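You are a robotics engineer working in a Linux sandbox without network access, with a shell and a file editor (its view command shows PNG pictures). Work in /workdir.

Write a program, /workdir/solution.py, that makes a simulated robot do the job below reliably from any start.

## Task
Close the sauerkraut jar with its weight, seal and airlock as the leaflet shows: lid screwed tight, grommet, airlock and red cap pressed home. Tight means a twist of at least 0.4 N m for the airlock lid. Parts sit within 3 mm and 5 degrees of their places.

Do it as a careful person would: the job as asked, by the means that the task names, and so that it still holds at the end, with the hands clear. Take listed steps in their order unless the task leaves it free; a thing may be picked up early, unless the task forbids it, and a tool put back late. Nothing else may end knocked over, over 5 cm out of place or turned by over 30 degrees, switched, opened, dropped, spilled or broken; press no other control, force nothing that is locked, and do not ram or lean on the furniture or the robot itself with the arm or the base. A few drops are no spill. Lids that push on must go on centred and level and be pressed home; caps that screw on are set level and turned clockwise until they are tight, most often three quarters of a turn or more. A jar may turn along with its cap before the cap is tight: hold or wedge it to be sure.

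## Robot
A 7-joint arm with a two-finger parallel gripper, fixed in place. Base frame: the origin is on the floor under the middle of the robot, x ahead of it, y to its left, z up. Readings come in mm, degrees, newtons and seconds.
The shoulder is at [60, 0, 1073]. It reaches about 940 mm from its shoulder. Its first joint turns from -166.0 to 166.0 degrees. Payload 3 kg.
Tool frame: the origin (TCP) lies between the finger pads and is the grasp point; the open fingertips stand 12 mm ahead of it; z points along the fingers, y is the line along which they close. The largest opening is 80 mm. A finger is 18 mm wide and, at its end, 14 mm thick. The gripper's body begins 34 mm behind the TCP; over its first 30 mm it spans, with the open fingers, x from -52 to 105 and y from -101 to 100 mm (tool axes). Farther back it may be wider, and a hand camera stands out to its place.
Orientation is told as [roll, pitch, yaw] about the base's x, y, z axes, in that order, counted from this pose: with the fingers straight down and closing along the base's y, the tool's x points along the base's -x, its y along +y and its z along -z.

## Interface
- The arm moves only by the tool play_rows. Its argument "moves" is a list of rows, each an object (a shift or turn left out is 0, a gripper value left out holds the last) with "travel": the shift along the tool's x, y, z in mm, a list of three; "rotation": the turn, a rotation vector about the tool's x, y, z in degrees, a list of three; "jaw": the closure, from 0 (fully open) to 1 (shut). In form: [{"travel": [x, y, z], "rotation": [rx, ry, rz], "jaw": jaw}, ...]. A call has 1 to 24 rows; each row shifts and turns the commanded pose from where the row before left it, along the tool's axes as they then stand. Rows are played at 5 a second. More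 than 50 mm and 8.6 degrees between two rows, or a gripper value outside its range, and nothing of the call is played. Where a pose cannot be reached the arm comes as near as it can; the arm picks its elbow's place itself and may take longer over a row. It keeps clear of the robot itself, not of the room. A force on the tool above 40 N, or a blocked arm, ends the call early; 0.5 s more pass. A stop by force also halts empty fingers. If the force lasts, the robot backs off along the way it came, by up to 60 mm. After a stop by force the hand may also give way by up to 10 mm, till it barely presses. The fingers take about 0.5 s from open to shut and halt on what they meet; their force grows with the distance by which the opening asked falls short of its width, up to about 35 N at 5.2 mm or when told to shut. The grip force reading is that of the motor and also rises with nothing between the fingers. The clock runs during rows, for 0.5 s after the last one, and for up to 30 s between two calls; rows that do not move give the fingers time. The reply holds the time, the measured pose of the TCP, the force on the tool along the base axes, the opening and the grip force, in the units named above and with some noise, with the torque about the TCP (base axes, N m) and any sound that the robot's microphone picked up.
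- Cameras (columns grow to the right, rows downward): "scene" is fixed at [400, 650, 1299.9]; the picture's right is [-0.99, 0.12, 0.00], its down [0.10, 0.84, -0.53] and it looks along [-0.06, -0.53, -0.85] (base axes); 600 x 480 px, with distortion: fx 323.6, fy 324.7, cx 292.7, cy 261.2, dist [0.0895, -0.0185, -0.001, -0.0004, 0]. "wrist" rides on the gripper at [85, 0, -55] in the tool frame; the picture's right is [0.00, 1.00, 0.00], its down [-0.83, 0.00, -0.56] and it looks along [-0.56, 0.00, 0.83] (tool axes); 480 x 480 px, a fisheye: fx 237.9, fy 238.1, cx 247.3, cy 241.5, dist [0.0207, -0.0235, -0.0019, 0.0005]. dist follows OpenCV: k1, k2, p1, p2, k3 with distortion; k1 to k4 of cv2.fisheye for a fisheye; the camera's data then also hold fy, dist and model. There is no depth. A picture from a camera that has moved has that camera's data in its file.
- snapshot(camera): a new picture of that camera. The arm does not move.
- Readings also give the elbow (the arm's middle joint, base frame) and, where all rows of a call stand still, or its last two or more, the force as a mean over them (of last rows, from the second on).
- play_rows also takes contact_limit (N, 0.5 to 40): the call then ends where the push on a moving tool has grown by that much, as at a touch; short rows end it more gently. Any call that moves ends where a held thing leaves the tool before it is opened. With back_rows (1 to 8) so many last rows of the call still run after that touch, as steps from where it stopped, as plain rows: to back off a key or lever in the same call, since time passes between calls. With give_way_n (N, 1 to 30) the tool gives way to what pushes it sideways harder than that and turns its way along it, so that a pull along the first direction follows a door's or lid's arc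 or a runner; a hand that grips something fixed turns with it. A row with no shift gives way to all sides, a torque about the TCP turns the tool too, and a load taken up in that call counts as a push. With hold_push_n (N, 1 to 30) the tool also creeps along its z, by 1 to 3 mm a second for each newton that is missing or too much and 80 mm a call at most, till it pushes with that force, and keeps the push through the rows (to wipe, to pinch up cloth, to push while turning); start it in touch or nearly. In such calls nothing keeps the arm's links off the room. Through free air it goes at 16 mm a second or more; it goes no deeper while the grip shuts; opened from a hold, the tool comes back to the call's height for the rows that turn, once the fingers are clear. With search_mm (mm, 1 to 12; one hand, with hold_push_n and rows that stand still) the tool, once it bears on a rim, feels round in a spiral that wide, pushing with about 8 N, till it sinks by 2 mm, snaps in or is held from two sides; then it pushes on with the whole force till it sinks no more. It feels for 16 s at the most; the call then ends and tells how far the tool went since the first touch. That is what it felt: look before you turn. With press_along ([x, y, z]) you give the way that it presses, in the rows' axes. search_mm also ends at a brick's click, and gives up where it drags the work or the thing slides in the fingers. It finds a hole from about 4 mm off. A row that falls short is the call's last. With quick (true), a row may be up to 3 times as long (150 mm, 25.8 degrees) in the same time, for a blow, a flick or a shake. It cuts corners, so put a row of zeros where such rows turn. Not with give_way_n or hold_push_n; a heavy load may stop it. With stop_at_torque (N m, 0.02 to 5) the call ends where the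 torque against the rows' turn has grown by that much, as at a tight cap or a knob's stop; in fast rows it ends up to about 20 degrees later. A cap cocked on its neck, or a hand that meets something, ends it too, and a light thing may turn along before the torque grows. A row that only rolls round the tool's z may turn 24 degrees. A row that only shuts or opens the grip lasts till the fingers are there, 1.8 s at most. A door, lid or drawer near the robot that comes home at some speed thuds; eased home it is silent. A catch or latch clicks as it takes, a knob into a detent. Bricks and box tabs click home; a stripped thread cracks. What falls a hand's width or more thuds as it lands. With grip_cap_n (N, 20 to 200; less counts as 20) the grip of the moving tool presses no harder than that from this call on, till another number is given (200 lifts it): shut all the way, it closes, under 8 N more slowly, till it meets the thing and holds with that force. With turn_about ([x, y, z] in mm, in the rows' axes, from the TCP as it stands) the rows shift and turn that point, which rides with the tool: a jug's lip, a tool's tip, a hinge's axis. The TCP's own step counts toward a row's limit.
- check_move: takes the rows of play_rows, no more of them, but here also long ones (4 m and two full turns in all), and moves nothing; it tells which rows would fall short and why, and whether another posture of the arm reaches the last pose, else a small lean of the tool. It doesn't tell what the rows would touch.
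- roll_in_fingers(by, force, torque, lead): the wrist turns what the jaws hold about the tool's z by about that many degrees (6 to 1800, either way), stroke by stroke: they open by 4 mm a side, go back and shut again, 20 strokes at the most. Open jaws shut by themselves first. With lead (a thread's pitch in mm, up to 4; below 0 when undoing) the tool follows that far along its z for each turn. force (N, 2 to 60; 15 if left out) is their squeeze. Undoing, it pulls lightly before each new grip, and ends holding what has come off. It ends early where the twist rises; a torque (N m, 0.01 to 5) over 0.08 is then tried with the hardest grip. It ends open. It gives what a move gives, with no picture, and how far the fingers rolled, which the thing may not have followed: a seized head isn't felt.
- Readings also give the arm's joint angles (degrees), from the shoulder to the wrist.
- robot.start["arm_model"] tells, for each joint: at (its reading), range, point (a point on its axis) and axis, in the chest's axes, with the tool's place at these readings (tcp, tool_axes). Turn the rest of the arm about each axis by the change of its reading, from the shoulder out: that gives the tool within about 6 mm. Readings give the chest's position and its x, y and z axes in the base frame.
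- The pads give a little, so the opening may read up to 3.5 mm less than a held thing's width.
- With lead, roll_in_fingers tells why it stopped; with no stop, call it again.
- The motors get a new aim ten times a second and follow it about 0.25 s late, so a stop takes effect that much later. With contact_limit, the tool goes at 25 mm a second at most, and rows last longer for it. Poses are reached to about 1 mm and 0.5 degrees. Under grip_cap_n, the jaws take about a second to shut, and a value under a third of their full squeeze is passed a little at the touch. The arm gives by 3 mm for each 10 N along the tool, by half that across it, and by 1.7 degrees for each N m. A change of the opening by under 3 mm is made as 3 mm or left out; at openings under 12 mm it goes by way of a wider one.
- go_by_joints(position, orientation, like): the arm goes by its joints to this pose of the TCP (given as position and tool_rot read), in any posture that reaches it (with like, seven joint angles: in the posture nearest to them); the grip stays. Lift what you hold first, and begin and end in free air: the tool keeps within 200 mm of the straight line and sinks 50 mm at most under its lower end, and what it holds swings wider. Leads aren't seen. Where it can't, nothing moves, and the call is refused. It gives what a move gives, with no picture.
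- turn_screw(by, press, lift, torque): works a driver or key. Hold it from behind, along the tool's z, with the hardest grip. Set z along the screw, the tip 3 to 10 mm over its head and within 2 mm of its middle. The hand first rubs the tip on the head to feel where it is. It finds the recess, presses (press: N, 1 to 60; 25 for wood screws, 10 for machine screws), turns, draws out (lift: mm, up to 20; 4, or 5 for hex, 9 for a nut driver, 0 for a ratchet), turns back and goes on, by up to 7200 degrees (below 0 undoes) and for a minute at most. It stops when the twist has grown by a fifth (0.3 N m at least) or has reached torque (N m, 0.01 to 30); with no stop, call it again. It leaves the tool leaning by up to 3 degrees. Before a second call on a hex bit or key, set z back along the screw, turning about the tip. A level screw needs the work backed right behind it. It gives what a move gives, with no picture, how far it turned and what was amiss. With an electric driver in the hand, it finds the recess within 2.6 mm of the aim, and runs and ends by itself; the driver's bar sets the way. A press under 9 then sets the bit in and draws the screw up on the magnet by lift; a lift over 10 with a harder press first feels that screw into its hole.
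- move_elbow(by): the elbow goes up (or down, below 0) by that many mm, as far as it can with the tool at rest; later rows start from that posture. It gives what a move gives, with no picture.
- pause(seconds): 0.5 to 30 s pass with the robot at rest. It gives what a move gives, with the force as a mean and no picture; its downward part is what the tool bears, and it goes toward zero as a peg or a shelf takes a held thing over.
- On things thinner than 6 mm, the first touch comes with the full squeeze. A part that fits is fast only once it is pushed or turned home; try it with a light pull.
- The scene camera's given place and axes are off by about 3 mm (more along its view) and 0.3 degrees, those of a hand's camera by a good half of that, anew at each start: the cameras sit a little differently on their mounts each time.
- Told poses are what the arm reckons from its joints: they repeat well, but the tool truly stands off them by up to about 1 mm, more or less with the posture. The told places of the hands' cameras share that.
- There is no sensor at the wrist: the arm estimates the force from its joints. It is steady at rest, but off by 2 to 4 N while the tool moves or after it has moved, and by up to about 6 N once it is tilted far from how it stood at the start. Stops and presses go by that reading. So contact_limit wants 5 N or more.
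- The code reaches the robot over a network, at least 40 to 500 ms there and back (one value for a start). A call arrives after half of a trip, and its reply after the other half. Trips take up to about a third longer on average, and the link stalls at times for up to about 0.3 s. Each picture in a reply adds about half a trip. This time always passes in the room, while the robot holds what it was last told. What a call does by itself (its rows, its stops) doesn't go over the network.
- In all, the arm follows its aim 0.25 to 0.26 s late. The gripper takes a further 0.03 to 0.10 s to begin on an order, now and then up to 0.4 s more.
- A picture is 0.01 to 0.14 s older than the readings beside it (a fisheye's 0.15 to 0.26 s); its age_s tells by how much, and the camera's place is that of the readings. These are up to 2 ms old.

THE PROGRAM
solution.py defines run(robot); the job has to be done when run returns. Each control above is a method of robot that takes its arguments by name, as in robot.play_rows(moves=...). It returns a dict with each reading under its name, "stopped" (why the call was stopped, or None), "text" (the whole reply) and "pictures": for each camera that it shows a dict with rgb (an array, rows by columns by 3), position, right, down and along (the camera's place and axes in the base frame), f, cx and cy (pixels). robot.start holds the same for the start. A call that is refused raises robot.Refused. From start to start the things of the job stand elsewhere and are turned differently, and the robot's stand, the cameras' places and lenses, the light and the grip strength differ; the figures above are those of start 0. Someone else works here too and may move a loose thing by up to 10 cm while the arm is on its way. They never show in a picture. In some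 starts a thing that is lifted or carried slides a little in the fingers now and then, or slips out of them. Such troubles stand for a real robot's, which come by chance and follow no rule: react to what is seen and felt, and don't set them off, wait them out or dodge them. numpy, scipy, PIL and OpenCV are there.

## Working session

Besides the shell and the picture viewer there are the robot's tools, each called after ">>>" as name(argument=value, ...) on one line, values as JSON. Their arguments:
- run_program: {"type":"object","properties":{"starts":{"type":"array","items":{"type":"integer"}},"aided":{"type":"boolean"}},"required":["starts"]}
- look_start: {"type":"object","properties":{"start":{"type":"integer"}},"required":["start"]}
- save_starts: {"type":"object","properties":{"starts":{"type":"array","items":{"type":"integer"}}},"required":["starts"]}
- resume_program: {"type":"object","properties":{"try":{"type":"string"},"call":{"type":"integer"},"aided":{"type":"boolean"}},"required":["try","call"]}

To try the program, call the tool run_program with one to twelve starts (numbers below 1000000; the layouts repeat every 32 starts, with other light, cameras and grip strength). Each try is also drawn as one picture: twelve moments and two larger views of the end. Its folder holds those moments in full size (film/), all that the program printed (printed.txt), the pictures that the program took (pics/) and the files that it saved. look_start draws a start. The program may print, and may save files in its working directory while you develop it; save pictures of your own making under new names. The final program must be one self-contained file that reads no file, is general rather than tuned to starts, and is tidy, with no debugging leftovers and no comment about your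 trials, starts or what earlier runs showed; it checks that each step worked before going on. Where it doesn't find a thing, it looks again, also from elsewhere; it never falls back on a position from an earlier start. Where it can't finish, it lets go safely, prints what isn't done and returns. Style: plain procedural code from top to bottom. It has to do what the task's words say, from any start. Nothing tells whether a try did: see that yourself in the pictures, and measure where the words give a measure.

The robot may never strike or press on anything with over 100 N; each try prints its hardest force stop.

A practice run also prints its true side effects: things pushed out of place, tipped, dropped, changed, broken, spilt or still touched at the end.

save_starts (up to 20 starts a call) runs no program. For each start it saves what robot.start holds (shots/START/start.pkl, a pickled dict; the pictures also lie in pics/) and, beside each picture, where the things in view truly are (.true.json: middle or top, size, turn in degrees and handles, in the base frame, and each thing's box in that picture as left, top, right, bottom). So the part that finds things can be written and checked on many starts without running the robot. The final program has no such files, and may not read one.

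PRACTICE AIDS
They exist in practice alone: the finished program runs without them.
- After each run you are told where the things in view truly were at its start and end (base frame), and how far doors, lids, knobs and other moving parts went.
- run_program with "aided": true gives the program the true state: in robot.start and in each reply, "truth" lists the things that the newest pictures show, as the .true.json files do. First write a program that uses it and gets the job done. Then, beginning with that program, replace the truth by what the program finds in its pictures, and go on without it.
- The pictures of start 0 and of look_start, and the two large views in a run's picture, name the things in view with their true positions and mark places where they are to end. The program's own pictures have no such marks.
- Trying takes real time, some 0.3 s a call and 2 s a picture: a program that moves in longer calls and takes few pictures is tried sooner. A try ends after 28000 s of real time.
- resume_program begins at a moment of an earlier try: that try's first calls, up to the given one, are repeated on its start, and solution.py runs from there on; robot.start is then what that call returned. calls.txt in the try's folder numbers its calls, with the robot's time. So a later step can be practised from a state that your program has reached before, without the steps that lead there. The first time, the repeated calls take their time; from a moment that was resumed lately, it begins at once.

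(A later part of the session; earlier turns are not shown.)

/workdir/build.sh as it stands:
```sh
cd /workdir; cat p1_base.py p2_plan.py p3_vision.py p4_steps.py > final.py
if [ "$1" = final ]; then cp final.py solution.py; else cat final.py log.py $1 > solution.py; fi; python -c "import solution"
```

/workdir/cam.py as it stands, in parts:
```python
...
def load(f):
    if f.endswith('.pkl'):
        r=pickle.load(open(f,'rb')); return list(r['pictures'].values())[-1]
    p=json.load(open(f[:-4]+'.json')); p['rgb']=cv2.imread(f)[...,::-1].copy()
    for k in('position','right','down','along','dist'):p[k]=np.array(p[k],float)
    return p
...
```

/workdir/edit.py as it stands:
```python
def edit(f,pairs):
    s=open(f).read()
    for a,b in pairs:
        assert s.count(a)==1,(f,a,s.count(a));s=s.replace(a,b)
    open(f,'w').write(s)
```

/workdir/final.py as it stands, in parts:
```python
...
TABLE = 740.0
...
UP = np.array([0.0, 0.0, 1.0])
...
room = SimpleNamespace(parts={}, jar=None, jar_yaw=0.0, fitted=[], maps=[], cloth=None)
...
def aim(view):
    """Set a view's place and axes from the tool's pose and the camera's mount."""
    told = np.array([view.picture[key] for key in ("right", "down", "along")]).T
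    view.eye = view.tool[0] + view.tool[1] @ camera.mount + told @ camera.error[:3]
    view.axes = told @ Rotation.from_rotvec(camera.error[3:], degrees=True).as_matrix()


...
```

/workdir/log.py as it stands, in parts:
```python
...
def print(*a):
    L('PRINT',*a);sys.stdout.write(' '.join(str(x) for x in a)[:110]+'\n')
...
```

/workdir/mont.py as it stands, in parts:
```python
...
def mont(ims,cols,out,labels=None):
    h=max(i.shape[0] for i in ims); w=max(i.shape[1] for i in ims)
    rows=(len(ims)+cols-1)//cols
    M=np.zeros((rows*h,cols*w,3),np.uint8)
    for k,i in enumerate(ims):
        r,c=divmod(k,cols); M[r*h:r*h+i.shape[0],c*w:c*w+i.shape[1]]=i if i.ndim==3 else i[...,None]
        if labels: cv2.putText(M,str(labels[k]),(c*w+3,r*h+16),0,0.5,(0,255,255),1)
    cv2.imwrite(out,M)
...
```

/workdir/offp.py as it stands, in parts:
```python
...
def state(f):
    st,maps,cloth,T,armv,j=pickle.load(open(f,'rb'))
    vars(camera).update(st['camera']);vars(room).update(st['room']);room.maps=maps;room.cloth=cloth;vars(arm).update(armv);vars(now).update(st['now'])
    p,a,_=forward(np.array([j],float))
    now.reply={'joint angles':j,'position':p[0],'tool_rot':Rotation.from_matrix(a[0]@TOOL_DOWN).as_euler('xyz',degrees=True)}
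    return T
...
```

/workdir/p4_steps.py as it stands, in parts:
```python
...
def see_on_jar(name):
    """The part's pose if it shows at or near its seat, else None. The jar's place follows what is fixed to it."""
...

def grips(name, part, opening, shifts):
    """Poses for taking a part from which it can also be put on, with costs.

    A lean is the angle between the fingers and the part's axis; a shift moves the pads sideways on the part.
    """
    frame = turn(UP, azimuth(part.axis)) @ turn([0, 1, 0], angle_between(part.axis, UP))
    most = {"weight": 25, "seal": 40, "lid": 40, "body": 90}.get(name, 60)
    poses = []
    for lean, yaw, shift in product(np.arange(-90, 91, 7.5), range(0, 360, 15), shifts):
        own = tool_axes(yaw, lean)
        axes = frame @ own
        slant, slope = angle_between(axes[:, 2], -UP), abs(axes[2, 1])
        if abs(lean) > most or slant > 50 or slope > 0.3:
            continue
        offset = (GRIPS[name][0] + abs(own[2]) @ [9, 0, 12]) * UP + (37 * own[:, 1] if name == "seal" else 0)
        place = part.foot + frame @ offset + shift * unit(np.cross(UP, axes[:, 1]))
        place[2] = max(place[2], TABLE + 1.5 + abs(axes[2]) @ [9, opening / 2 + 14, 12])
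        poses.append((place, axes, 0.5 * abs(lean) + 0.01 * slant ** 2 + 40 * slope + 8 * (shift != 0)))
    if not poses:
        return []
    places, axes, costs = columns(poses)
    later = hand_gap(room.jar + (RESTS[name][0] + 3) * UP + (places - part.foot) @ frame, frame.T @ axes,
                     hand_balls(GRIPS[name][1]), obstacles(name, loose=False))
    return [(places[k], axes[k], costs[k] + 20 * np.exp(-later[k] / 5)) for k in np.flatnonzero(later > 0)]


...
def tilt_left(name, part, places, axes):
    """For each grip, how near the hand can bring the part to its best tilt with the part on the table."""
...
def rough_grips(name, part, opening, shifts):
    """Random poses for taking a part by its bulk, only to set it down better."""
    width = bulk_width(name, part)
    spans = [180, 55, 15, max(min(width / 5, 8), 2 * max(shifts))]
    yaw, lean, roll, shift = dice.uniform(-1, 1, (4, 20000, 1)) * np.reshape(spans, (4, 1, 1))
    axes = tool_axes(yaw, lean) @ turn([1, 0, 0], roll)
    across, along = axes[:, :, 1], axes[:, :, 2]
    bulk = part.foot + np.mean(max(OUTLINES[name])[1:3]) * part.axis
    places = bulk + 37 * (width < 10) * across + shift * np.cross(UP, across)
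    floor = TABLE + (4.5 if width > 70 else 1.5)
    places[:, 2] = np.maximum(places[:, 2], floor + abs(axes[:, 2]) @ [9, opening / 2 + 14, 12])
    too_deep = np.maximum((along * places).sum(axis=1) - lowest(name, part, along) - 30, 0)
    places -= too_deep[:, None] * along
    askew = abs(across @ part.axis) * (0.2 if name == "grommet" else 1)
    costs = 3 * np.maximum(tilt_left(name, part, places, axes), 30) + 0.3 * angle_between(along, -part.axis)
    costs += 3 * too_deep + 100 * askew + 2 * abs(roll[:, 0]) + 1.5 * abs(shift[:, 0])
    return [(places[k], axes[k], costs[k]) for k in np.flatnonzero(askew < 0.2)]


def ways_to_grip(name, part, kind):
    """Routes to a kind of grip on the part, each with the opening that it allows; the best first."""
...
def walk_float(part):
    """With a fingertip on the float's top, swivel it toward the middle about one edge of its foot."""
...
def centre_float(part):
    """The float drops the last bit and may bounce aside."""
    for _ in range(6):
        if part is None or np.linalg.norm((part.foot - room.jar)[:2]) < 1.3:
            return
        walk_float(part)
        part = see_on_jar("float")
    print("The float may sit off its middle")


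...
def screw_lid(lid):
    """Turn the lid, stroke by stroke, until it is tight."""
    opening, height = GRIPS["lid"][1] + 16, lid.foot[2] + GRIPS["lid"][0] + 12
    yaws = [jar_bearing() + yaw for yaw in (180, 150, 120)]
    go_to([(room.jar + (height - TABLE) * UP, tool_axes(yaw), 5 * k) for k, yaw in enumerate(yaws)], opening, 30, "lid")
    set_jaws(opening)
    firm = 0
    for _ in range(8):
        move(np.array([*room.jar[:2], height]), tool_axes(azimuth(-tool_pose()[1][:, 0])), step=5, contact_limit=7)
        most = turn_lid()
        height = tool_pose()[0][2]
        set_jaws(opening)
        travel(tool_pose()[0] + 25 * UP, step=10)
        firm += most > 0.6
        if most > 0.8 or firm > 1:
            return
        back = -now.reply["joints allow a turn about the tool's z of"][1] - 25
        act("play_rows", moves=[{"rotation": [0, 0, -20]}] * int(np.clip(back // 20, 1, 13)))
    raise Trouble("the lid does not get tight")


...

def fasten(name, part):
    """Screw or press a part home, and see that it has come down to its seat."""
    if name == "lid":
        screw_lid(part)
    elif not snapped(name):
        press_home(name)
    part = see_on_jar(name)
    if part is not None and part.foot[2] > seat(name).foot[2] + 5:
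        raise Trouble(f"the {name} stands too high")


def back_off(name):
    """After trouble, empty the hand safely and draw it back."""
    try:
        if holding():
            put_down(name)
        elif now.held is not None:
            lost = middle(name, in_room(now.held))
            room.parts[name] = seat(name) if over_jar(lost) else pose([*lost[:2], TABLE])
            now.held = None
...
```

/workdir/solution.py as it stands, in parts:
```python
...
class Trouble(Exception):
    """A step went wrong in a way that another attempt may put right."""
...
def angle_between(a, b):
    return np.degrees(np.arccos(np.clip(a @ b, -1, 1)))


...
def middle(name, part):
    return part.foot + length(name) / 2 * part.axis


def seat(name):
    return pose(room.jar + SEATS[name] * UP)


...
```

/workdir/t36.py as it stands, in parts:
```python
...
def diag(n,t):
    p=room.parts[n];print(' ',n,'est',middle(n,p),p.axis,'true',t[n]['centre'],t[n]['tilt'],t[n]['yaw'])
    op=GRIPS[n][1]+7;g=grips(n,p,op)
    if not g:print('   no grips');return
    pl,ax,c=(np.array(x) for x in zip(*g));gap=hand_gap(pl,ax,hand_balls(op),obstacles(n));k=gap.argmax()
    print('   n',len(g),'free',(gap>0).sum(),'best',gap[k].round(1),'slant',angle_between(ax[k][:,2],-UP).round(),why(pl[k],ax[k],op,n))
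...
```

```bash
cd /workdir && awk -F'[][ ]' '$2>=455 && $2<=466 || $2>=492 && $2<=506 || $2>=532 && $2<=543 || $2>=629 && $2<=641' runs/057_start220/log.txt | grep -vE "found|ends|>>" | cut -c1-190; python - <<'E'
import pickle,glob,numpy as np
from scipy.spatial.transform import Rotation as R
np.set_printoptions(precision=2,suppress=True)
for k in (66,71,72,77,90,91):
    v=pickle.load(open(f'runs/057_start220/v{k:03}.pkl','rb'));r=v['reply']
    a=R.from_euler('xyz',r['tool_rot'],degrees=True).as_matrix()@np.diag([-1.,1,-1])
    t=v['T']['float'];p=v['state']['room']['parts'].get('float')
    print(k,r['position'],r['opening'],'up in tool',a[2],'axis in tool',p.axis@a,'foot',(p.foot-r['position'])@a,t['centre'])
E
```

```text
[457 764s]  plan 0.3s n=18 cost 58 gap 23 slant 33 joints False [ 3. 45. 26. 109. -90. 39. -86.]
[462 773s]  fit pick float v66 score 0.89 moved [ 0.4 -0.6 -0. ] 0.1deg err [ 0.1 -0.3 -0.1] tilt 90.0/90
[464 777s]  shut 0.0 27.7
[466 780s] PRINT Trouble with the float: the fingers missed the float
[494 832s]  plan 0.3s n=17 cost 57 gap 20 slant 33 joints False [ 39. 43. -17. 110. -69. 13. -95.]
[499 842s]  fit pick float v71 score 0.90 moved [ 0.6 -0.1 -0. ] 0.2deg err [1.2 0. 0.5] tilt 90.0/89
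[501 846s]  shut 19.2 35.2
[503 847s]  fit see_held float v72 score 0.41 moved [ 1. -0.5 -2.2] 0.8deg err [ 1. -2. -0.3] tilt 89.2/89
[505 850s]  . [625.6 267.5 842. ] F [ 0.7 -0.9 -1.7] Tz 0.0 0.0 [ 64 177 752] 86  STOP row 3: the held thing left the tool; the commanded pose is 
[505 850s] PRINT Trouble with the float: stopped in row 3: the held thing left the tool; the commanded pose is now the measured one
[534 903s]  plan 0.4s n=23 cost 56 gap 23 slant 33 joints False [ 39. 43. -16. 110. -77. 10. -93.]
[539 910s]  fit pick float v77 score 0.89 moved [ 0.5 -0.3 0. ] 0.3deg err [ 0.2 -0. -0. ] tilt 90.0/89
[541 914s]  shut 0.0 27.5
[543 916s] PRINT Trouble with the float: the fingers missed the float
[631 1089s]  plan 0.4s n=38 cost 49 gap 19 slant 30 joints False [ 3. 52. -36. 98. 53. 73. 15.]
[636 1096s]  fit pick float v90 score 0.91 moved [ 0.2 0.5 -0. ] 0.1deg err [1.1 0.9 0.1] tilt 90.0/89
[638 1100s]  shut 21.1 35.1
[640 1101s]  fit see_held float v91 score 0.81 moved [-0.1 0.2 -0.9] 0.9deg err [ 0.8 0.6 -0.3] tilt 89.1/89
66 [641.9, 264.7, 808.1] 39.6 up in tool [ 0.49  0.26 -0.83] axis in tool [-0.86  0.   -0.5 ] foot [ 16.99 -16.    73.57] [669.0, 265.0, 751.0]
71 [627.0, 266.6, 801.1] 39.6 up in tool [ 0.48  0.26 -0.84] axis in tool [-0.87  0.   -0.5 ] foot [38.92 -3.33 80.61] [676.0, 261.0, 751.0]
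72 [649.8, 258.4, 765.4] 19.2 up in tool [ 0.48  0.26 -0.84] axis in tool [-0.87  0.   -0.5 ] foot [38.41 -4.04 37.47] [677.0, 259.0, 751.0]
77 [636.4, 273.3, 809.7] 39.6 up in tool [ 0.48  0.26 -0.84] axis in tool [-0.87 -0.   -0.5 ] foot [ 17.27 -14.33  75.69] [664.0, 278.0, 751.0]
90 [590.8, -220.4, 801.4] 39.2 up in tool [ 0.5  -0.   -0.87] axis in tool [-0.87  0.   -0.5 ] foot [20.55  1.21 69.64] [584.0, -194.0, 751.0]
91 [591.8, -219.9, 757.1] 21.1 up in tool [ 0.5   0.   -0.86] axis in tool [-0.86  0.   -0.5 ] foot [42.1  -0.   31.45] [584.0, -194.0, 751.0]
```

```bash
cd /workdir && cat > tmp/e11.py <<'E'
import sys;sys.path.insert(0,'/workdir')
from edit import edit
edit('p4_steps.py',[
("""def grips(name, part, opening, shifts):""","""def clear_of_table(places, axes, opening, floor):
    \"\"\"Raise grips until the open fingers clear the floor. Also returns how far the pads then reach below the aim.\"\"\"
    lift = np.maximum(floor + abs(axes[..., 2, :]) @ [9, opening / 2 + 14, 12] - places[..., 2], 0)
    return places + lift[..., None] * UP, abs(axes[..., 2, :]) @ [9, 0, 12] - lift


def grips(name, part, opening, shifts):"""),
("""        place[2] = max(place[2], TABLE + 1.5 + abs(axes[2]) @ [9, opening / 2 + 14, 12])
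        poses.append((place, axes, 0.5 * abs(lean) + 0.01 * slant ** 2 + 40 * slope + 8 * (shift != 0)))
""","""        place, depth = clear_of_table(place, axes, opening, TABLE + 1.5)
        if depth > 4:
            poses.append((place, axes, 0.5 * abs(lean) + 0.01 * slant ** 2 + 40 * slope + 8 * (shift != 0)))
"""),
("""    floor = TABLE + (4.5 if width > 70 else 1.5)
    places[:, 2] = np.maximum(places[:, 2], floor + abs(axes[:, 2]) @ [9, opening / 2 + 14, 12])
""","""    places, depth = clear_of_table(places, axes, opening, TABLE + (4.5 if width > 70 else 1.5))
"""),
("3 * np.maximum(tilt_left(name, part, places, axes), 30)","3 * np.maximum(tilt_left(name, part, places, axes), 10)"),
("    costs += 3 * too_deep + 100 * askew +","    costs += 3 * too_deep + 8 * np.maximum(6 - depth, 0) + 100 * askew +"),
])
E
cp p4_steps.py tmp/p4_057.py; python tmp/e11.py; sh build.sh; awk 'length>120 {print FILENAME": "FNR}' p[1-4]_*.py; cat t55.py | head -40; cat offp.py | head -30
```

```text
from offp import *
from t35 import layout,truep
import t35
for k in map(int,sys.argv[1:]):
    t=layout(k);o=f'{k:2}'
    for n in SHAPES:room.parts[n]=truep(t,n,room.parts[n])
    for n in SHAPES:
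        r=ways_to_grip(n,room.parts[n],grips)
        if not r or r[0].gap<5:
            o+=f' | {n[:2]} '+(f'std gap {r[0].gap:.0f}' if r else 'no std')
            r=ways_to_grip(n,room.parts[n],rough_grips)
            o+=(f' rough gap {r[0].gap:3.0f} slant {angle_between(r[0].axes[:,2],-UP):2.0f} lam {angle_between(r[0].axes[:,2],-room.parts[n].axis):.0f} y.a {r[0].axes[:,1]@room.parts[n].axis:.2f} op {r[0].opening} cost {r[0].cost:.0f}' if r else ' no rough')
        room.fitted.append(n);room.parts.pop(n)
    print(o,flush=True)
# offline planning harness
import pickle,time,sys
exec(open('final.py').read())
np.set_printoptions(precision=1,suppress=True,linewidth=200)
def state(f):
    st,maps,cloth,T,armv,j=pickle.load(open(f,'rb'))
    vars(camera).update(st['camera']);vars(room).update(st['room']);room.maps=maps;room.cloth=cloth;vars(arm).update(armv);vars(now).update(st['now'])
    p,a,_=forward(np.array([j],float))
    now.reply={'joint angles':j,'position':p[0],'tool_rot':Rotation.from_matrix(a[0]@TOOL_DOWN).as_euler('xyz',degrees=True)}
    return T
def mapimg(T=None,c=None,w=700,scale=1.3):
    c=room.jar[:2] if c is None else c
    n=int(w*scale);x,y=np.meshgrid(np.arange(n)/scale-w/2,np.arange(n)/scale-w/2)
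    P=np.dstack([c[0]-y,c[1]-x,0*x+TABLE+5]);img=np.full((n,n,3),255,np.uint8)
    for h,col in((5,(200,200,200)),(20,(150,200,230)),(35,(120,120,120)),(100,(40,40,40))):
        P[...,2]=TABLE+h;img[gaps(P,obstacles(),floor=-np.inf)<0.5]=col
    for k,p in room.parts.items():
        for q,r in((p.foot,2),(middle(k,p),4)):cv2.circle(img,(int((c[1]-q[1]+w/2)*scale),int((c[0]-q[0]+w/2)*scale)),r,(0,0,255),-1)
        cv2.putText(img,k,(int((c[1]-q[1]+w/2)*scale)+8,int((c[0]-q[0]+w/2)*scale)),0,.5,(255,0,0))
    return img
```

```bash
cd /workdir && export OMP_NUM_THREADS=1; cat > t63.py <<'E'
from offp import *
for f,n in(('runs/057_start220/s457.pkl','float'),('runs/057_start220/s534.pkl','float'),('runs/057_start220/s631.pkl','float'),('runs/053_start173/s027.pkl','grommet'),('runs/045_start161/s018.pkl','cap')):
    import glob,os
    if not os.path.exists(f):f=sorted(glob.glob(os.path.dirname(f)+'/s0*.pkl'))[2]
    state(f);p=room.parts[n]
    for kind in(grips,rough_grips):
        r=ways_to_grip(n,p,kind)
        print(f[5:],n,kind.__name__,len(r),*([f'cost {r[0].cost:.0f} z {r[0].place[2]:.0f} up',r[0].axes[2].round(2).tolist(),f'left {tilt_left(n,p,r[0].place[None],r[0].axes[None])[0]:.0f}'] if r else []))
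E
python t63.py; (timeout 500 python t55.py $(seq 0 15) > tmp/a.txt 2>&1 & timeout 500 python t55.py $(seq 16 31) > tmp/b.txt 2>&1; wait); cat tmp/a.txt tmp/b.txt | grep "|"; cat tmp/a.txt tmp/b.txt | wc -l
```

```text
057_start220/s457.pkl float grips 10 cost 80 z 756 up [0.5, 0.0, -0.87] left 14
057_start220/s457.pkl float rough_grips 99 cost 73 z 758 up [-0.32, -0.07, -0.95] left 8
057_start220/s534.pkl float grips 4 cost 62 z 756 up [0.5, 0.0, -0.87] left 14
057_start220/s534.pkl float rough_grips 107 cost 76 z 756 up [-0.38, 0.0, -0.92] left 10
057_start220/s631.pkl float grips 12 cost 49 z 756 up [0.5, 0.0, -0.87] left 14
057_start220/s631.pkl float rough_grips 196 cost 67 z 756 up [-0.32, -0.01, -0.95] left 9
053_start173/s027.pkl grommet grips 0
053_start173/s027.pkl grommet rough_grips 255 cost 284 z 757 up [-0.23, 0.06, -0.97] left 74
045_start161/s018.pkl cap grips 0
045_start161/s018.pkl cap rough_grips 194 cost 366 z 756 up [-0.42, 0.0, -0.91] left 94
 0 | gr std gap 3 rough gap   3 slant 27 lam 27 y.a -0.06 op 40.5 cost 82 | bo no std rough gap  23 slant 17 lam 96 y.a 0.01 op 51 cost 81
 1 | bo std gap 4 rough gap   4 slant 33 lam 57 y.a 0.01 op 51 cost 85
 2 | gr no std rough gap   7 slant 26 lam 81 y.a -0.22 op 40.5 cost 167
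 7 | bo std gap 4 rough gap   5 slant 23 lam 67 y.a 0.02 op 51 cost 82
14 | li no std no rough
15 | bo std gap 4 rough gap   6 slant 40 lam 52 y.a 0.15 op 51 cost 105
23 | bo std gap 1 rough gap   9 slant 21 lam 110 y.a -0.07 op 51 cost 97
29 | bo no std no rough
32
```

```bash
cd /workdir && cat t60.py; ls runs/057_start238/pics | tail -4; ls runs/057_start238/film; cat runs/057_start238/pics/$(ls runs/057_start238/pics | grep json | sort -n | tail -1) | head -c 600
```

```text
import re,glob,numpy as np,sys,pickle
for d in sorted(sum([glob.glob(f'runs/{p}_*') for p in sys.argv[1:]],[])):
    try:s=open(d+'/log.txt').read()
    except:continue
    if 'assemble cap' not in s:continue
    a=s[s.index('assemble cap'):];v0=int(re.findall(r"float's top v(\d+)|see_on_jar float v(\d+)",s)[-1][0] or 0)
    vs=[v0]+sorted({int(x) for x in re.findall(r'see_on_jar cap v(\d+)',a)});o=[]
    for k in vs:
        T=pickle.load(open(f'{d}/v{k:03}.pkl','rb'))['T'];o.append((np.array(T['float']['centre'])-T['jar']['centre'])[:2].astype(int).tolist())
    pr=re.findall(r"F \[(.*?)\].*'hold_push_n': (\d+)\} ?(HEARD.*)?",a)
    print(d[5:8],d[-3:],o,[(f,int(n),h[6:].strip()) for f,n,h in pr if h])
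519_wrist.json
519_wrist.png
523_wrist.json
523_wrist.png
00_0s.png
01_28s.png
02_79s.png
03_105s.png
04_139s.png
05_180s.png
06_250s.png
07_335s.png
08_418s.png
09_519s.png
10_715s.png
11_811s.png
{"position": [423.8, 688.8, 1180.4], "right": [0.4998, -0.8661, 0.0021], "down": [-0.7182, -0.413, 0.5599], "along": [-0.4841, -0.2814, -0.8285], "f": 237.9, "cx": 247.3, "cy": 241.5, "fy": 238.1, "dist": [0.0207, -0.0235, -0.0019, 0.0005], "model": "fisheye", "age_s": 0.191}
```

```bash
cd /workdir && python t60.py 057 | cut -c1-110; python - <<'E'
import cv2,mont,glob
ims=[]
for s in (238,200,204):
    f=sorted(glob.glob(f'runs/057_start{s}/pics/*wrist.png'),key=lambda p:int(p.split('/')[-1].split('_')[0]))[-2:]
    ims+=[cv2.resize(cv2.imread(x)[170:330,170:330],None,fx=1.6,fy=1.6,interpolation=cv2.INTER_CUBIC) for x in f]
mont.mont(ims,6,'tmp/m.png')
E
```

```text
057 200 [[1, 0], [1, 0], [0, 0]] [('-0.5 -0.4 31. ', 30, 'snap')]
057 201 [[0, 0], [0, 0], [0, 0]] [('-0.4 1.2 23.1', 24, 'snap')]
057 202 [[0, 1], [0, 1], [0, 0]] [(' 1.  0.3 24.4', 24, 'snap')]
057 203 [[1, -1], [1, -1], [1, -1]] [('-1.8 0.6 16.9', 18, 'snap')]
057 204 [[-1, -1], [-1, -1], [-1, -1]] [('-0.9 0.1 24.4', 24, 'snap')]
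057 205 [[1, 0], [1, 0], [1, 0]] [('-1.2 -0.8 23.6', 24, 'snap')]
057 207 [[-1, 0], [-1, 0], [-1, 0]] [('-1.4 -0.2 18.6', 18, 'snap')]
057 208 [[0, 0], [0, 0], [0, 0]] [(' 1.3 -0.1 23.6', 24, 'snap')]
057 220 [[0, -1], [0, -1], [0, -1]] [('0.8 0.1 9.6', 12, 'snap, pop'), (' 0.5 1.7 17.6', 18, 'snap')]
057 226 [[1, -1], [1, -1], [1, 0]] [('-1. -1.6 23.8', 24, 'snap')]
057 227 [[0, -1], [0, -1], [0, -1]] [('-4. -1.9 24.7', 24, 'snap, pop'), ('-1.3 0.1 30.2', 30, 'snap')]
057 238 [[2, 0], [2, 0], [2, 0]] [('-0.8 1.8 24.9', 24, 'snap')]
```

View /workdir/tmp/m.png

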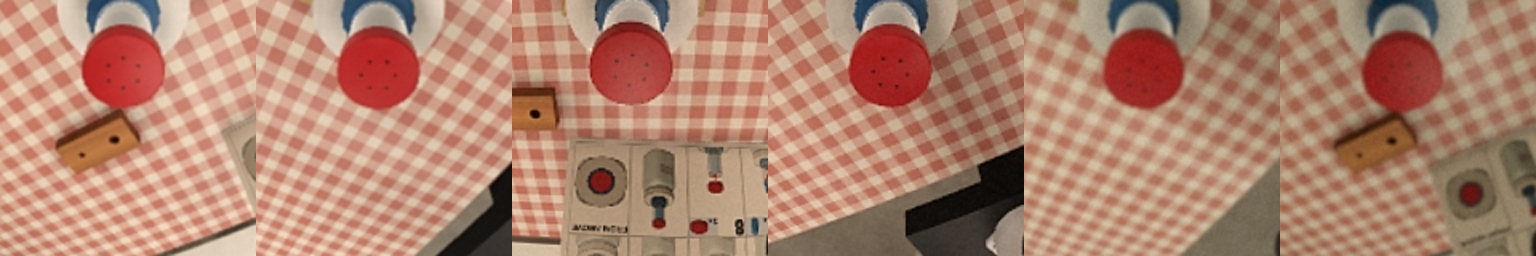

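```bash
cd /workdir && cat > tmp/e12.py <<'E'
import sys;sys.path.insert(0,'/workdir')
from edit import edit
edit('p4_steps.py',[
("""    for _ in range(6):
        if part is None or np.linalg.norm((part.foot - room.jar)[:2]) < 1.3:
            return
        walk_float(part)
        part = see_on_jar("float")
    print("The float may sit off its middle")
""","""    for _ in range(6):
        if part is None or np.linalg.norm((part.foot - room.jar)[:2]) < 1.3:
            break
        walk_float(part)
        part = see_on_jar("float")
    return part
"""),
("""        if most > 0.8 or firm > 1:
            return
""","""        if most > 0.8 or firm > 1:
            print(f"lid: tight at {most:.2f} N m")
            return
"""),
("""        raise Trouble(f"the {name} stands too high")
""","""        raise Trouble(f"the {name} stands too high")
    return part


def report(name, part):
    if part is None:
        print(f"{name}: put on, but not made out afterwards")
    else:
        offset = np.linalg.norm(middle(name, part) - middle(name, seat(name)))
        print(f"{name}: {offset:.1f} mm, {angle_between(part.axis, UP):.0f} degrees from its place")
"""),
("""                    fasten(name, part)
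                elif name == "float":
                    centre_float(part)
                return True
""","""                    part = fasten(name, part)
                elif name == "float":
                    part = centre_float(part)
                report(name, part)
                return True
"""),
])
E
python tmp/e12.py && sh build.sh final && awk 'length>120 {print FILENAME": "FNR}' solution.py; wc -l solution.py; grep -nE "open\(|pickle|truth|import " solution.py; python - <<'E'
import ast,builtins,re
src=open('/workdir/solution.py').read();t=ast.parse(src)
top=[n.name for n in t.body if isinstance(n,(ast.FunctionDef,ast.ClassDef))]+[x.id for n in t.body if isinstance(n,ast.Assign) for tt in n.targets for x in ast.walk(tt) if isinstance(x,ast.Name)]
print('unused',[n for n in top if len(re.findall(r'\b'+n+r'\b',src))<2])
import symtable
def walk(s):
    for y in s.get_symbols():
        if y.is_global() and y.is_referenced() and y.get_name() not in top+dir(builtins)+['np','cv2','Rotation','product','SimpleNamespace']:print('undefined',s.get_name(),y.get_name())
    for c in s.get_children():walk(c)
walk(symtable.symtable(src,'s','exec'))
E
grep -nE "^\s*#|\"\"\"" solution.py | grep -iE "start|run|trial|try|earlier|test"
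```

```text
1407 solution.py
5:from itertools import product
6:from types import SimpleNamespace
8:import cv2
9:import numpy as np
10:from scipy.spatial.transform import Rotation
unused ['run']
57:# ---------------------------------------------------------------- geometry
183:    """Tool poses, and each link's motion since the start, for rows of joint angles."""
287:    """Try straight moves on the model: the joints at their ends, and the least room on the way."""
1286:    """One clockwise stroke. Returns the greatest twist that the lid has taken."""
```

>>> run_program(starts=[3009,4132,5157,6182,7207,8209,9234,10259,11284,12309,13334,14359], aided=false)

```text
start 3009: the program ran to its end; ended at 848 s after 540 calls; force stops 0; side effects: none; picture: runs/058_start3009/film.png
truly, at the start (base frame, mm): glass pickling weight middle [825.0, 250.0, 758.0], turned 95.0 degrees; jar seal middle [581.0, 276.0, 746.0], turned -163.0 degrees; airlock float middle [668.0, 277.0, 765.0], turned -47.0 degrees; airlock lid middle [773.0, -181.0, 758.0], turned -28.0 degrees; rubber grommet middle [811.0, 101.0, 749.0], turned -80.0 degrees; airlock body middle [872.0, 2.0, 757.0], turned -74.0 degrees; airlock cap middle [662.0, 135.0, 746.0], turned -172.0 degrees
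truly, at the end (base frame, mm): glass pickling weight middle [694.0, 1.0, 884.0], turned 76.0 degrees; airlock lid middle [695.0, 0.0, 921.0], turned 101.0 degrees; rubber grommet middle [695.0, 0.0, 940.0], turned -57.0 degrees; airlock body middle [695.0, 0.0, 974.0], turned -104.0 degrees; airlock cap middle [695.0, 0.0, 1013.0], turned 172.0 degrees; sauerkraut jar middle [695.0, 0.0, 832.0], turned -94.0 degrees
weight: 1.7 mm, 1 degrees from its place
seal: 0.2 mm, 0 degrees from its place
Trouble with the lid: stopped in row 7: the held thing left the tool; the commanded pose is now the measured one
lid: tight at 1.02 N m
lid: 0.5 mm, 7 degrees from its place
grommet: 0.4 mm, 6 degrees from its place
body: 0.9 mm, 1 degrees from its place
float: 0.7 mm, 0 degrees from its place
cap: 0.2 mm, 5 degrees from its place
The jar is closed

start 4132: the program ran to its end; ended at 982 s after 608 calls; force stops 0; side effects: none; picture: runs/058_start4132/film.png
truly, at the start (base frame, mm): glass pickling weight middle [791.0, 273.0, 758.0], turned 126.0 degrees; jar seal middle [576.0, 377.0, 746.0], turned -45.0 degrees; airlock float middle [821.0, 143.0, 765.0], turned -149.0 degrees; airlock lid middle [546.0, -247.0, 758.0], turned 34.0 degrees; rubber grommet middle [708.0, 67.0, 749.0], turned 125.0 degrees; airlock body middle [696.0, -389.0, 757.0], turned 164.0 degrees; airlock cap middle [719.0, -105.0, 746.0], turned -48.0 degrees; sauerkraut jar middle [595.0, 0.0, 832.0], turned -90.0 degrees
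truly, at the end (base frame, mm): glass pickling weight middle [596.0, -1.0, 884.0], turned 95.0 degrees; airlock lid middle [595.0, 0.0, 921.0], turned -109.0 degrees; rubber grommet middle [595.0, 0.0, 940.0], turned 84.0 degrees; airlock body middle [595.0, 0.0, 974.0], turned 61.0 degrees; airlock cap middle [595.0, 0.0, 1013.0], turned -33.0 degrees; sauerkraut jar middle [595.0, 0.0, 832.0], turned -91.0 degrees
Trouble with the weight: stopped in row 5: the held thing left the tool; the commanded pose is now the measured one
weight: 1.9 mm, 1 degrees from its place
seal: 0.1 mm, 1 degrees from its place
Trouble with the lid: stopped in row 4: the held thing left the tool; the commanded pose is now the measured one
lid: tight at 0.95 N m
lid: 0.7 mm, 5 degrees from its place
Trouble with the grommet: the grommet has moved
grommet: 0.6 mm, 4 degrees from its place
body: 0.8 mm, 0 degrees from its place
float: 1.2 mm, 0 degrees from its place
cap: 0.3 mm, 8 degrees from its place
The jar is closed

start 5157: the program ran to its end; ended at 1026 s after 592 calls; force stops 0; side effects: none; picture: runs/058_start5157/film.png
truly, at the start (base frame, mm): glass pickling weight middle [406.0, 250.0, 758.0], turned -58.0 degrees; jar seal middle [750.0, 475.0, 746.0], turned -165.0 degrees; airlock float middle [597.0, 386.0, 765.0], turned 174.0 degrees; airlock lid middle [754.0, 179.0, 758.0], turned -176.0 degrees; rubber grommet middle [798.0, 292.0, 749.0], turned -97.0 degrees; airlock body middle [607.0, 15.0, 757.0], turned -94.0 degrees; airlock cap middle [529.0, 434.0, 746.0], turned 148.0 degrees
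truly, at the end (base frame, mm): glass pickling weight middle [596.0, 201.0, 884.0], turned -88.0 degrees; airlock lid middle [595.0, 200.0, 921.0], turned -9.0 degrees; airlock body middle [595.0, 200.0, 974.0], turned -43.0 degrees; airlock cap middle [595.0, 200.0, 1013.0], turned 118.0 degrees; sauerkraut jar middle [595.0, 200.0, 832.0], turned -95.0 degrees
weight: 1.2 mm, 1 degrees from its place
Trouble with the seal: the seal has moved
seal: 0.2 mm, 0 degrees from its place
lid: tight at 0.98 N m
lid: 0.8 mm, 6 degrees from its place
Trouble with the grommet: stopped in row 3: the held thing left the tool; the commanded pose is now the measured one
grommet: 0.5 mm, 1 degrees from its place
Trouble with the body: the body did not go in
body: 0.2 mm, 0 degrees from its place
float: 1.5 mm, 0 degrees from its place
cap: 0.5 mm, 5 degrees from its place
The jar is closed

start 6182: the program ran to its end; ended at 758 s after 478 calls; force stops 0; side effects: none; picture: runs/058_start6182/film.png
truly, at the start (base frame, mm): glass pickling weight middle [740.0, 369.0, 758.0], turned 132.0 degrees; jar seal middle [786.0, 208.0, 746.0], turned 143.0 degrees; airlock float middle [648.0, 318.0, 765.0], turned 125.0 degrees; airlock lid middle [638.0, -138.0, 758.0], turned -121.0 degrees; rubber grommet middle [612.0, 26.0, 757.0], turned 90.0 degrees; airlock body middle [800.0, -203.0, 757.0], turned -74.0 degrees; airlock cap middle [560.0, 347.0, 746.0], turned -127.0 degrees; sauerkraut jar middle [595.0, 100.0, 832.0], turned -90.0 degrees
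truly, at the end (base frame, mm): glass pickling weight middle [593.0, 101.0, 884.0], turned 113.0 degrees; airlock lid middle [595.0, 100.0, 921.0], turned 79.0 degrees; airlock body middle [595.0, 100.0, 974.0], turned -43.0 degrees; airlock cap middle [595.0, 100.0, 1013.0], turned -157.0 degrees; sauerkraut jar middle [595.0, 100.0, 832.0], turned -95.0 degrees
weight: 1.5 mm, 4 degrees from its place
seal: 0.6 mm, 0 degrees from its place
lid: tight at 0.91 N m
lid: 0.2 mm, 3 degrees from its place
grommet: 0.6 mm, 3 degrees from its place
body: 1.0 mm, 1 degrees from its place
float: 0.6 mm, 0 degrees from its place
cap: 0.4 mm, 3 degrees from its place
The jar is closed

start 7207: the program ran to its end; ended at 771 s after 475 calls; force stops 0; side effects: none; picture: runs/058_start7207/film.png
truly, at the start (base frame, mm): glass pickling weight middle [488.0, 362.0, 758.0], turned -52.0 degrees; jar seal middle [725.0, 331.0, 746.0], turned -151.0 degrees; airlock float middle [556.0, 469.0, 765.0], turned 106.0 degrees; airlock lid middle [602.0, -20.0, 758.0], turned -36.0 degrees; rubber grommet middle [840.0, 68.0, 749.0], turned -86.0 degrees; airlock body middle [746.0, 223.0, 757.0], turned -94.0 degrees; airlock cap middle [617.0, 361.0, 746.0], turned -1.0 degrees; sauerkraut jar middle [595.0, 200.0, 832.0], turned -90.0 degrees
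truly, at the end (base frame, mm): glass pickling weight middle [595.0, 199.0, 884.0], turned -72.0 degrees; airlock lid middle [595.0, 200.0, 921.0], turned 162.0 degrees; rubber grommet middle [595.0, 200.0, 940.0], turned -146.0 degrees; airlock body middle [595.0, 200.0, 974.0], turned -124.0 degrees; airlock cap middle [595.0, 200.0, 1013.0], turned 0.0 degrees; sauerkraut jar middle [595.0, 200.0, 832.0], turned -95.0 degrees; drying block middle [790.0, 61.0, 752.0], turned -110.0 degrees
weight: 1.5 mm, 1 degrees from its place
seal: 0.0 mm, 0 degrees from its place
lid: tight at 1.19 N m
lid: 0.8 mm, 1 degrees from its place
grommet: 0.4 mm, 5 degrees from its place
body: 1.0 mm, 0 degrees from its place
float: 0.7 mm, 0 degrees from its place
cap: 0.5 mm, 5 degrees from its place
The jar is closed

start 8209: the program ran to its end; ended at 803 s after 522 calls; force stops 0; side effects: none; picture: runs/058_start8209/film.png
truly, at the start (base frame, mm): glass pickling weight middle [439.0, 172.0, 758.0], turned -64.0 degrees; jar seal middle [805.0, 74.0, 746.0], turned -26.0 degrees; airlock float middle [744.0, 222.0, 765.0], turned 72.0 degrees; airlock lid middle [550.0, -82.0, 758.0], turned -69.0 degrees; rubber grommet middle [835.0, -172.0, 749.0], turned 87.0 degrees; airlock body middle [683.0, 50.0, 757.0], turned 93.0 degrees; airlock cap middle [526.0, 265.0, 746.0], turned 164.0 degrees; sauerkraut jar middle [595.0, 100.0, 832.0], turned -90.0 degrees
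truly, at the end (base frame, mm): glass pickling weight middle [595.0, 101.0, 884.0], turned -68.0 degrees; airlock lid middle [595.0, 100.0, 921.0], turned 116.0 degrees; rubber grommet middle [595.0, 100.0, 941.0], turned 95.0 degrees; airlock body middle [595.0, 100.0, 974.0], turned 108.0 degrees; airlock cap middle [595.0, 100.0, 1013.0], turned 149.0 degrees; sauerkraut jar middle [595.0, 100.0, 832.0], turned -94.0 degrees
weight: 0.5 mm, 1 degrees from its place
seal: 0.1 mm, 0 degrees from its place
lid: tight at 0.89 N m
lid: 0.7 mm, 5 degrees from its place
grommet: 0.5 mm, 1 degrees from its place
body: 0.6 mm, 0 degrees from its place
float: 0.6 mm, 0 degrees from its place
cap: 0.9 mm, 5 degrees from its place
The jar is closed

start 9234: the program ran to its end; ended at 1233 s after 682 calls; force stops 0; side effects: none; picture: runs/058_start9234/film.png
truly, at the start (base frame, mm): glass pickling weight middle [441.0, 93.0, 758.0], turned 73.0 degrees; jar seal middle [762.0, 302.0, 746.0], turned 95.0 degrees; airlock float middle [570.0, 226.0, 765.0], turned -22.0 degrees; airlock lid middle [816.0, 30.0, 758.0], turned 171.0 degrees; rubber grommet middle [770.0, 172.0, 749.0], turned -23.0 degrees; airlock body middle [689.0, -230.0, 757.0], turned -138.0 degrees; airlock cap middle [799.0, 205.0, 746.0], turned 90.0 degrees
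truly, at the end (base frame, mm): glass pickling weight middle [645.0, 0.0, 884.0], turned 67.0 degrees; airlock lid middle [645.0, 0.0, 921.0], turned -48.0 degrees; rubber grommet middle [645.0, 0.0, 940.0], turned -47.0 degrees; airlock body middle [645.0, 0.0, 974.0], turned -139.0 degrees; airlock cap middle [645.0, 0.0, 1013.0], turned 75.0 degrees; sauerkraut jar middle [645.0, 0.0, 832.0], turned -95.0 degrees
Trouble with the weight: the weight has moved
weight: 1.3 mm, 1 degrees from its place
Trouble with the seal: stopped in row 7: the held thing left the tool; the commanded pose is now the measured one
Trouble with the seal: stopped in row 21: the held thing left the tool; the commanded pose is now the measured one
Trouble with the seal: stopped in row 6: the held thing left the tool; the commanded pose is now the measured one
seal: 0.1 mm, 0 degrees from its place
Trouble with the lid: stopped in row 5: the held thing left the tool; the commanded pose is now the measured one
lid: tight at 0.82 N m
lid: 1.0 mm, 3 degrees from its place
grommet: 0.3 mm, 3 degrees from its place
body: 1.0 mm, 1 degrees from its place
float: 0.7 mm, 0 degrees from its place
cap: 0.3 mm, 5 degrees from its place
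The jar is closed

start 10259: the program ran to its end; ended at 890 s after 551 calls; force stops 0; side effects: none; picture: runs/058_start10259/film.png
truly, at the start (base frame, mm): glass pickling weight middle [559.0, 218.0, 758.0], turned 52.0 degrees; jar seal middle [764.0, 55.0, 746.0], turned -17.0 degrees; airlock float middle [769.0, 256.0, 765.0], turned 38.0 degrees; airlock lid middle [533.0, -171.0, 758.0], turned 26.0 degrees; rubber grommet middle [801.0, 92.0, 750.0], turned 78.0 degrees; airlock body middle [732.0, 159.0, 757.0], turned -23.0 degrees; airlock cap middle [653.0, 301.0, 746.0], turned -121.0 degrees; sauerkraut jar middle [595.0, 50.0, 832.0], turned -90.0 degrees
truly, at the end (base frame, mm): glass pickling weight middle [596.0, 49.0, 884.0], turned 30.0 degrees; airlock lid middle [595.0, 50.0, 921.0], turned -136.0 degrees; rubber grommet middle [595.0, 50.0, 940.0], turned 72.0 degrees; airlock body middle [595.0, 50.0, 974.0], turned -96.0 degrees; airlock cap middle [595.0, 50.0, 1013.0], turned -137.0 degrees; sauerkraut jar middle [595.0, 50.0, 832.0], turned -95.0 degrees
weight: 1.3 mm, 3 degrees from its place
seal: 0.2 mm, 1 degrees from its place
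lid: tight at 0.89 N m
lid: 0.8 mm, 5 degrees from its place
grommet: 0.5 mm, 5 degrees from its place
Trouble with the body: the body did not go in
Trouble with the body: stopped in row 3: the held thing left the tool; the commanded pose is now the measured one
body: 0.8 mm, 1 degrees from its place
float: 0.4 mm, 0 degrees from its place
cap: 0.5 mm, 5 degrees from its place
The jar is closed

start 11284: the program ran to its end; ended at 873 s after 509 calls; force stops 0; side effects: none; picture: runs/058_start11284/film.png
truly, at the start (base frame, mm): glass pickling weight middle [588.0, 478.0, 758.0], turned -117.0 degrees; jar seal middle [649.0, 356.0, 746.0], turned 44.0 degrees; airlock float middle [491.0, 372.0, 765.0], turned 58.0 degrees; airlock lid middle [591.0, -43.0, 758.0], turned 130.0 degrees; rubber grommet middle [739.0, 77.0, 749.0], turned -50.0 degrees; airlock body middle [784.0, 244.0, 757.0], turned 41.0 degrees; airlock cap middle [804.0, 335.0, 746.0], turned 67.0 degrees; sauerkraut jar middle [595.0, 150.0, 832.0], turned -90.0 degrees
truly, at the end (base frame, mm): glass pickling weight middle [596.0, 149.0, 884.0], turned -151.0 degrees; airlock lid middle [595.0, 150.0, 921.0], turned -45.0 degrees; rubber grommet middle [595.0, 150.0, 940.0], turned -29.0 degrees; airlock body middle [595.0, 150.0, 974.0], turned 92.0 degrees; airlock cap middle [595.0, 150.0, 1013.0], turned 51.0 degrees; sauerkraut jar middle [595.0, 150.0, 832.0], turned -95.0 degrees
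weight: 0.9 mm, 2 degrees from its place
Trouble with the seal: the seal has moved
seal: 0.2 mm, 1 degrees from its place
lid: tight at 0.83 N m
lid: 0.6 mm, 4 degrees from its place
grommet: 0.1 mm, 1 degrees from its place
body: 0.7 mm, 0 degrees from its place
float: 0.3 mm, 0 degrees from its place
cap: 0.4 mm, 4 degrees from its place
The jar is closed

start 12309: the program ran to its end; ended at 840 s after 498 calls; force stops 0; side effects: none; picture: runs/058_start12309/film.png
truly, at the start (base frame, mm): glass pickling weight middle [449.0, 324.0, 758.0], turned 180.0 degrees; jar seal middle [624.0, 445.0, 746.0], turned 25.0 degrees; airlock float middle [708.0, 197.0, 765.0], turned -24.0 degrees; airlock lid middle [594.0, -12.0, 758.0], turned -123.0 degrees; rubber grommet middle [852.0, 45.0, 749.0], turned 10.0 degrees; airlock body middle [786.0, 241.0, 757.0], turned -131.0 degrees; airlock cap middle [744.0, 327.0, 746.0], turned -101.0 degrees
truly, at the end (base frame, mm): glass pickling weight middle [595.0, 201.0, 884.0], turned 161.0 degrees; airlock lid middle [595.0, 200.0, 921.0], turned 73.0 degrees; airlock body middle [595.0, 200.0, 974.0], turned 107.0 degrees; airlock cap middle [595.0, 200.0, 1013.0], turned -56.0 degrees; sauerkraut jar middle [595.0, 200.0, 832.0], turned -95.0 degrees
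weight: 1.6 mm, 2 degrees from its place
seal: 0.6 mm, 0 degrees from its place
lid: tight at 0.91 N m
lid: 0.4 mm, 3 degrees from its place
grommet: 0.6 mm, 2 degrees from its place
body: 1.2 mm, 0 degrees from its place
float: 0.2 mm, 0 degrees from its place
cap: 0.2 mm, 5 degrees from its place
The jar is closed

start 13334: the program ran to its end; ended at 819 s after 452 calls; force stops 0; side effects: none; picture: runs/058_start13334/film.png
truly, at the start (base frame, mm): glass pickling weight middle [557.0, 347.0, 758.0], turned -41.0 degrees; jar seal middle [723.0, 252.0, 746.0], turned 177.0 degrees; airlock float middle [530.0, 268.0, 765.0], turned 92.0 degrees; airlock lid middle [729.0, 109.0, 758.0], turned 1.0 degrees; rubber grommet middle [750.0, 305.0, 749.0], turned 177.0 degrees; airlock body middle [903.0, 19.0, 757.0], turned 50.0 degrees; airlock cap middle [722.0, 415.0, 746.0], turned -130.0 degrees; sauerkraut jar middle [595.0, 150.0, 832.0], turned -90.0 degrees
truly, at the end (base frame, mm): glass pickling weight middle [596.0, 150.0, 884.0], turned -67.0 degrees; airlock lid middle [595.0, 150.0, 921.0], turned 169.0 degrees; rubber grommet middle [595.0, 150.0, 940.0], turned 162.0 degrees; airlock body middle [595.0, 150.0, 974.0], turned -85.0 degrees; airlock cap middle [595.0, 150.0, 1013.0], turned -146.0 degrees; sauerkraut jar middle [595.0, 150.0, 832.0], turned -95.0 degrees
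weight: 1.4 mm, 2 degrees from its place
seal: 0.1 mm, 1 degrees from its place
lid: tight at 0.87 N m
lid: 0.3 mm, 4 degrees from its place
grommet: 0.1 mm, 1 degrees from its place
body: 1.2 mm, 0 degrees from its place
float: 0.8 mm, 0 degrees from its place
cap: 0.8 mm, 3 degrees from its place
The jar is closed

start 14359: the program ran to its end; ended at 871 s after 490 calls; force stops 0; side effects: none; picture: runs/058_start14359/film.png
truly, at the start (base frame, mm): glass pickling weight middle [589.0, 603.0, 758.0], turned 117.0 degrees; jar seal middle [293.0, 605.0, 746.0], turned 87.0 degrees; airlock float middle [391.0, 668.0, 765.0], turned 10.0 degrees; airlock lid middle [638.0, 272.0, 758.0], turned 57.0 degrees; rubber grommet middle [643.0, 548.0, 749.0], turned -152.0 degrees; airlock body middle [632.0, 451.0, 757.0], turned -60.0 degrees; airlock cap middle [232.0, 396.0, 746.0], turned 6.0 degrees
truly, at the end (base frame, mm): glass pickling weight middle [492.0, 421.0, 884.0], turned 97.0 degrees; airlock lid middle [491.0, 421.0, 921.0], turned -120.0 degrees; airlock body middle [491.0, 421.0, 974.0], turned -60.0 degrees; airlock cap middle [491.0, 421.0, 1013.0], turned -144.0 degrees; sauerkraut jar middle [491.0, 421.0, 832.0], turned -50.0 degrees
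weight: 1.5 mm, 1 degrees from its place
seal: 0.4 mm, 0 degrees from its place
lid: tight at 1.17 N m
lid: 1.2 mm, 7 degrees from its place
grommet: 0.2 mm, 3 degrees from its place
body: 1.2 mm, 1 degrees from its place
float: 0.8 mm, 0 degrees from its place
cap: 0.4 mm, 3 degrees from its place
The jar is closed
```

```bash
cd /workdir; for n in lid grommet cap; do echo -n "$n est/true tilt, aided: "; for r in runs/057_*; do grep "see_on_jar $n" $r/log.txt | tail -2 | head -1 | awk '{printf "%s ", $NF}'; done; echo; done; python - <<'E'
import json,glob,pickle,numpy as np
for f in sorted(glob.glob('shots/7/**/*.true.json',recursive=True)+glob.glob('shots/39/**/*.true.json',recursive=True)):
    d=json.load(open(f));d=d if isinstance(d,list) else d.get('things',d)
    print(f,[{k:t[k] for k in('name','centre','size','yaw') if k in t} for t in d if 'block' in t['name']])
for d in sorted(glob.glob('runs/0[2-5][0-9]_start*')):
    vs=sorted(glob.glob(d+'/v[0-9]*.pkl'))
    if len(vs)<30:continue
    try:a,b=[pickle.load(open(v,'rb'))['T'].get('block') for v in(vs[10],vs[-1])]
    except Exception as e:continue
    if a and b and (np.linalg.norm(np.subtract(a['centre'],b['centre']))>1.5 or abs(a['yaw']-b['yaw'])>1):print(d,int(d.split('start')[1])%32,a['centre'],a['yaw'],b['centre'],b['yaw'])
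E
```

```text
lid est/true tilt, aided: 5.4/0 6.8/0 4.4/0 6.2/0 1.7/0 3.1/0 4.4/0 2.6/0 6.5/0 1.6/0 6.3/0 6.5/0 
grommet est/true tilt, aided: 1.0/0 4.8/0 5.1/0 5.1/0 0.7/0 4.6/0 2.9/0 3.1/0 3.6/0 2.2/0 7.5/0 5.0/0 
cap est/true tilt, aided: 0.5/0 5.1/0 2.5/0 2.6/0 5.0/0 2.0/0 3.9/0 3.0/0 4.3/0 3.9/0 6.6/0 5.3/0 
shots/39/pics/000_scene.true.json []
shots/39/pics/000_wrist.true.json []
shots/7/pics/000_scene.true.json []
shots/7/pics/000_wrist.true.json []
runs/027_start157 29 [746.0, 449.0, 752.0] -45.0 [761.0, 440.0, 752.0] -40.0
runs/037_start161 1 [895.0, -160.0, 752.0] -90.0 [906.0, -162.0, 752.0] -81.0
runs/037_start169 9 [845.0, -160.0, 752.0] -90.0 [848.0, -160.0, 752.0] -89.0
runs/039_start181 21 [795.0, 40.0, 752.0] -90.0 [814.0, 52.0, 752.0] -87.0
```

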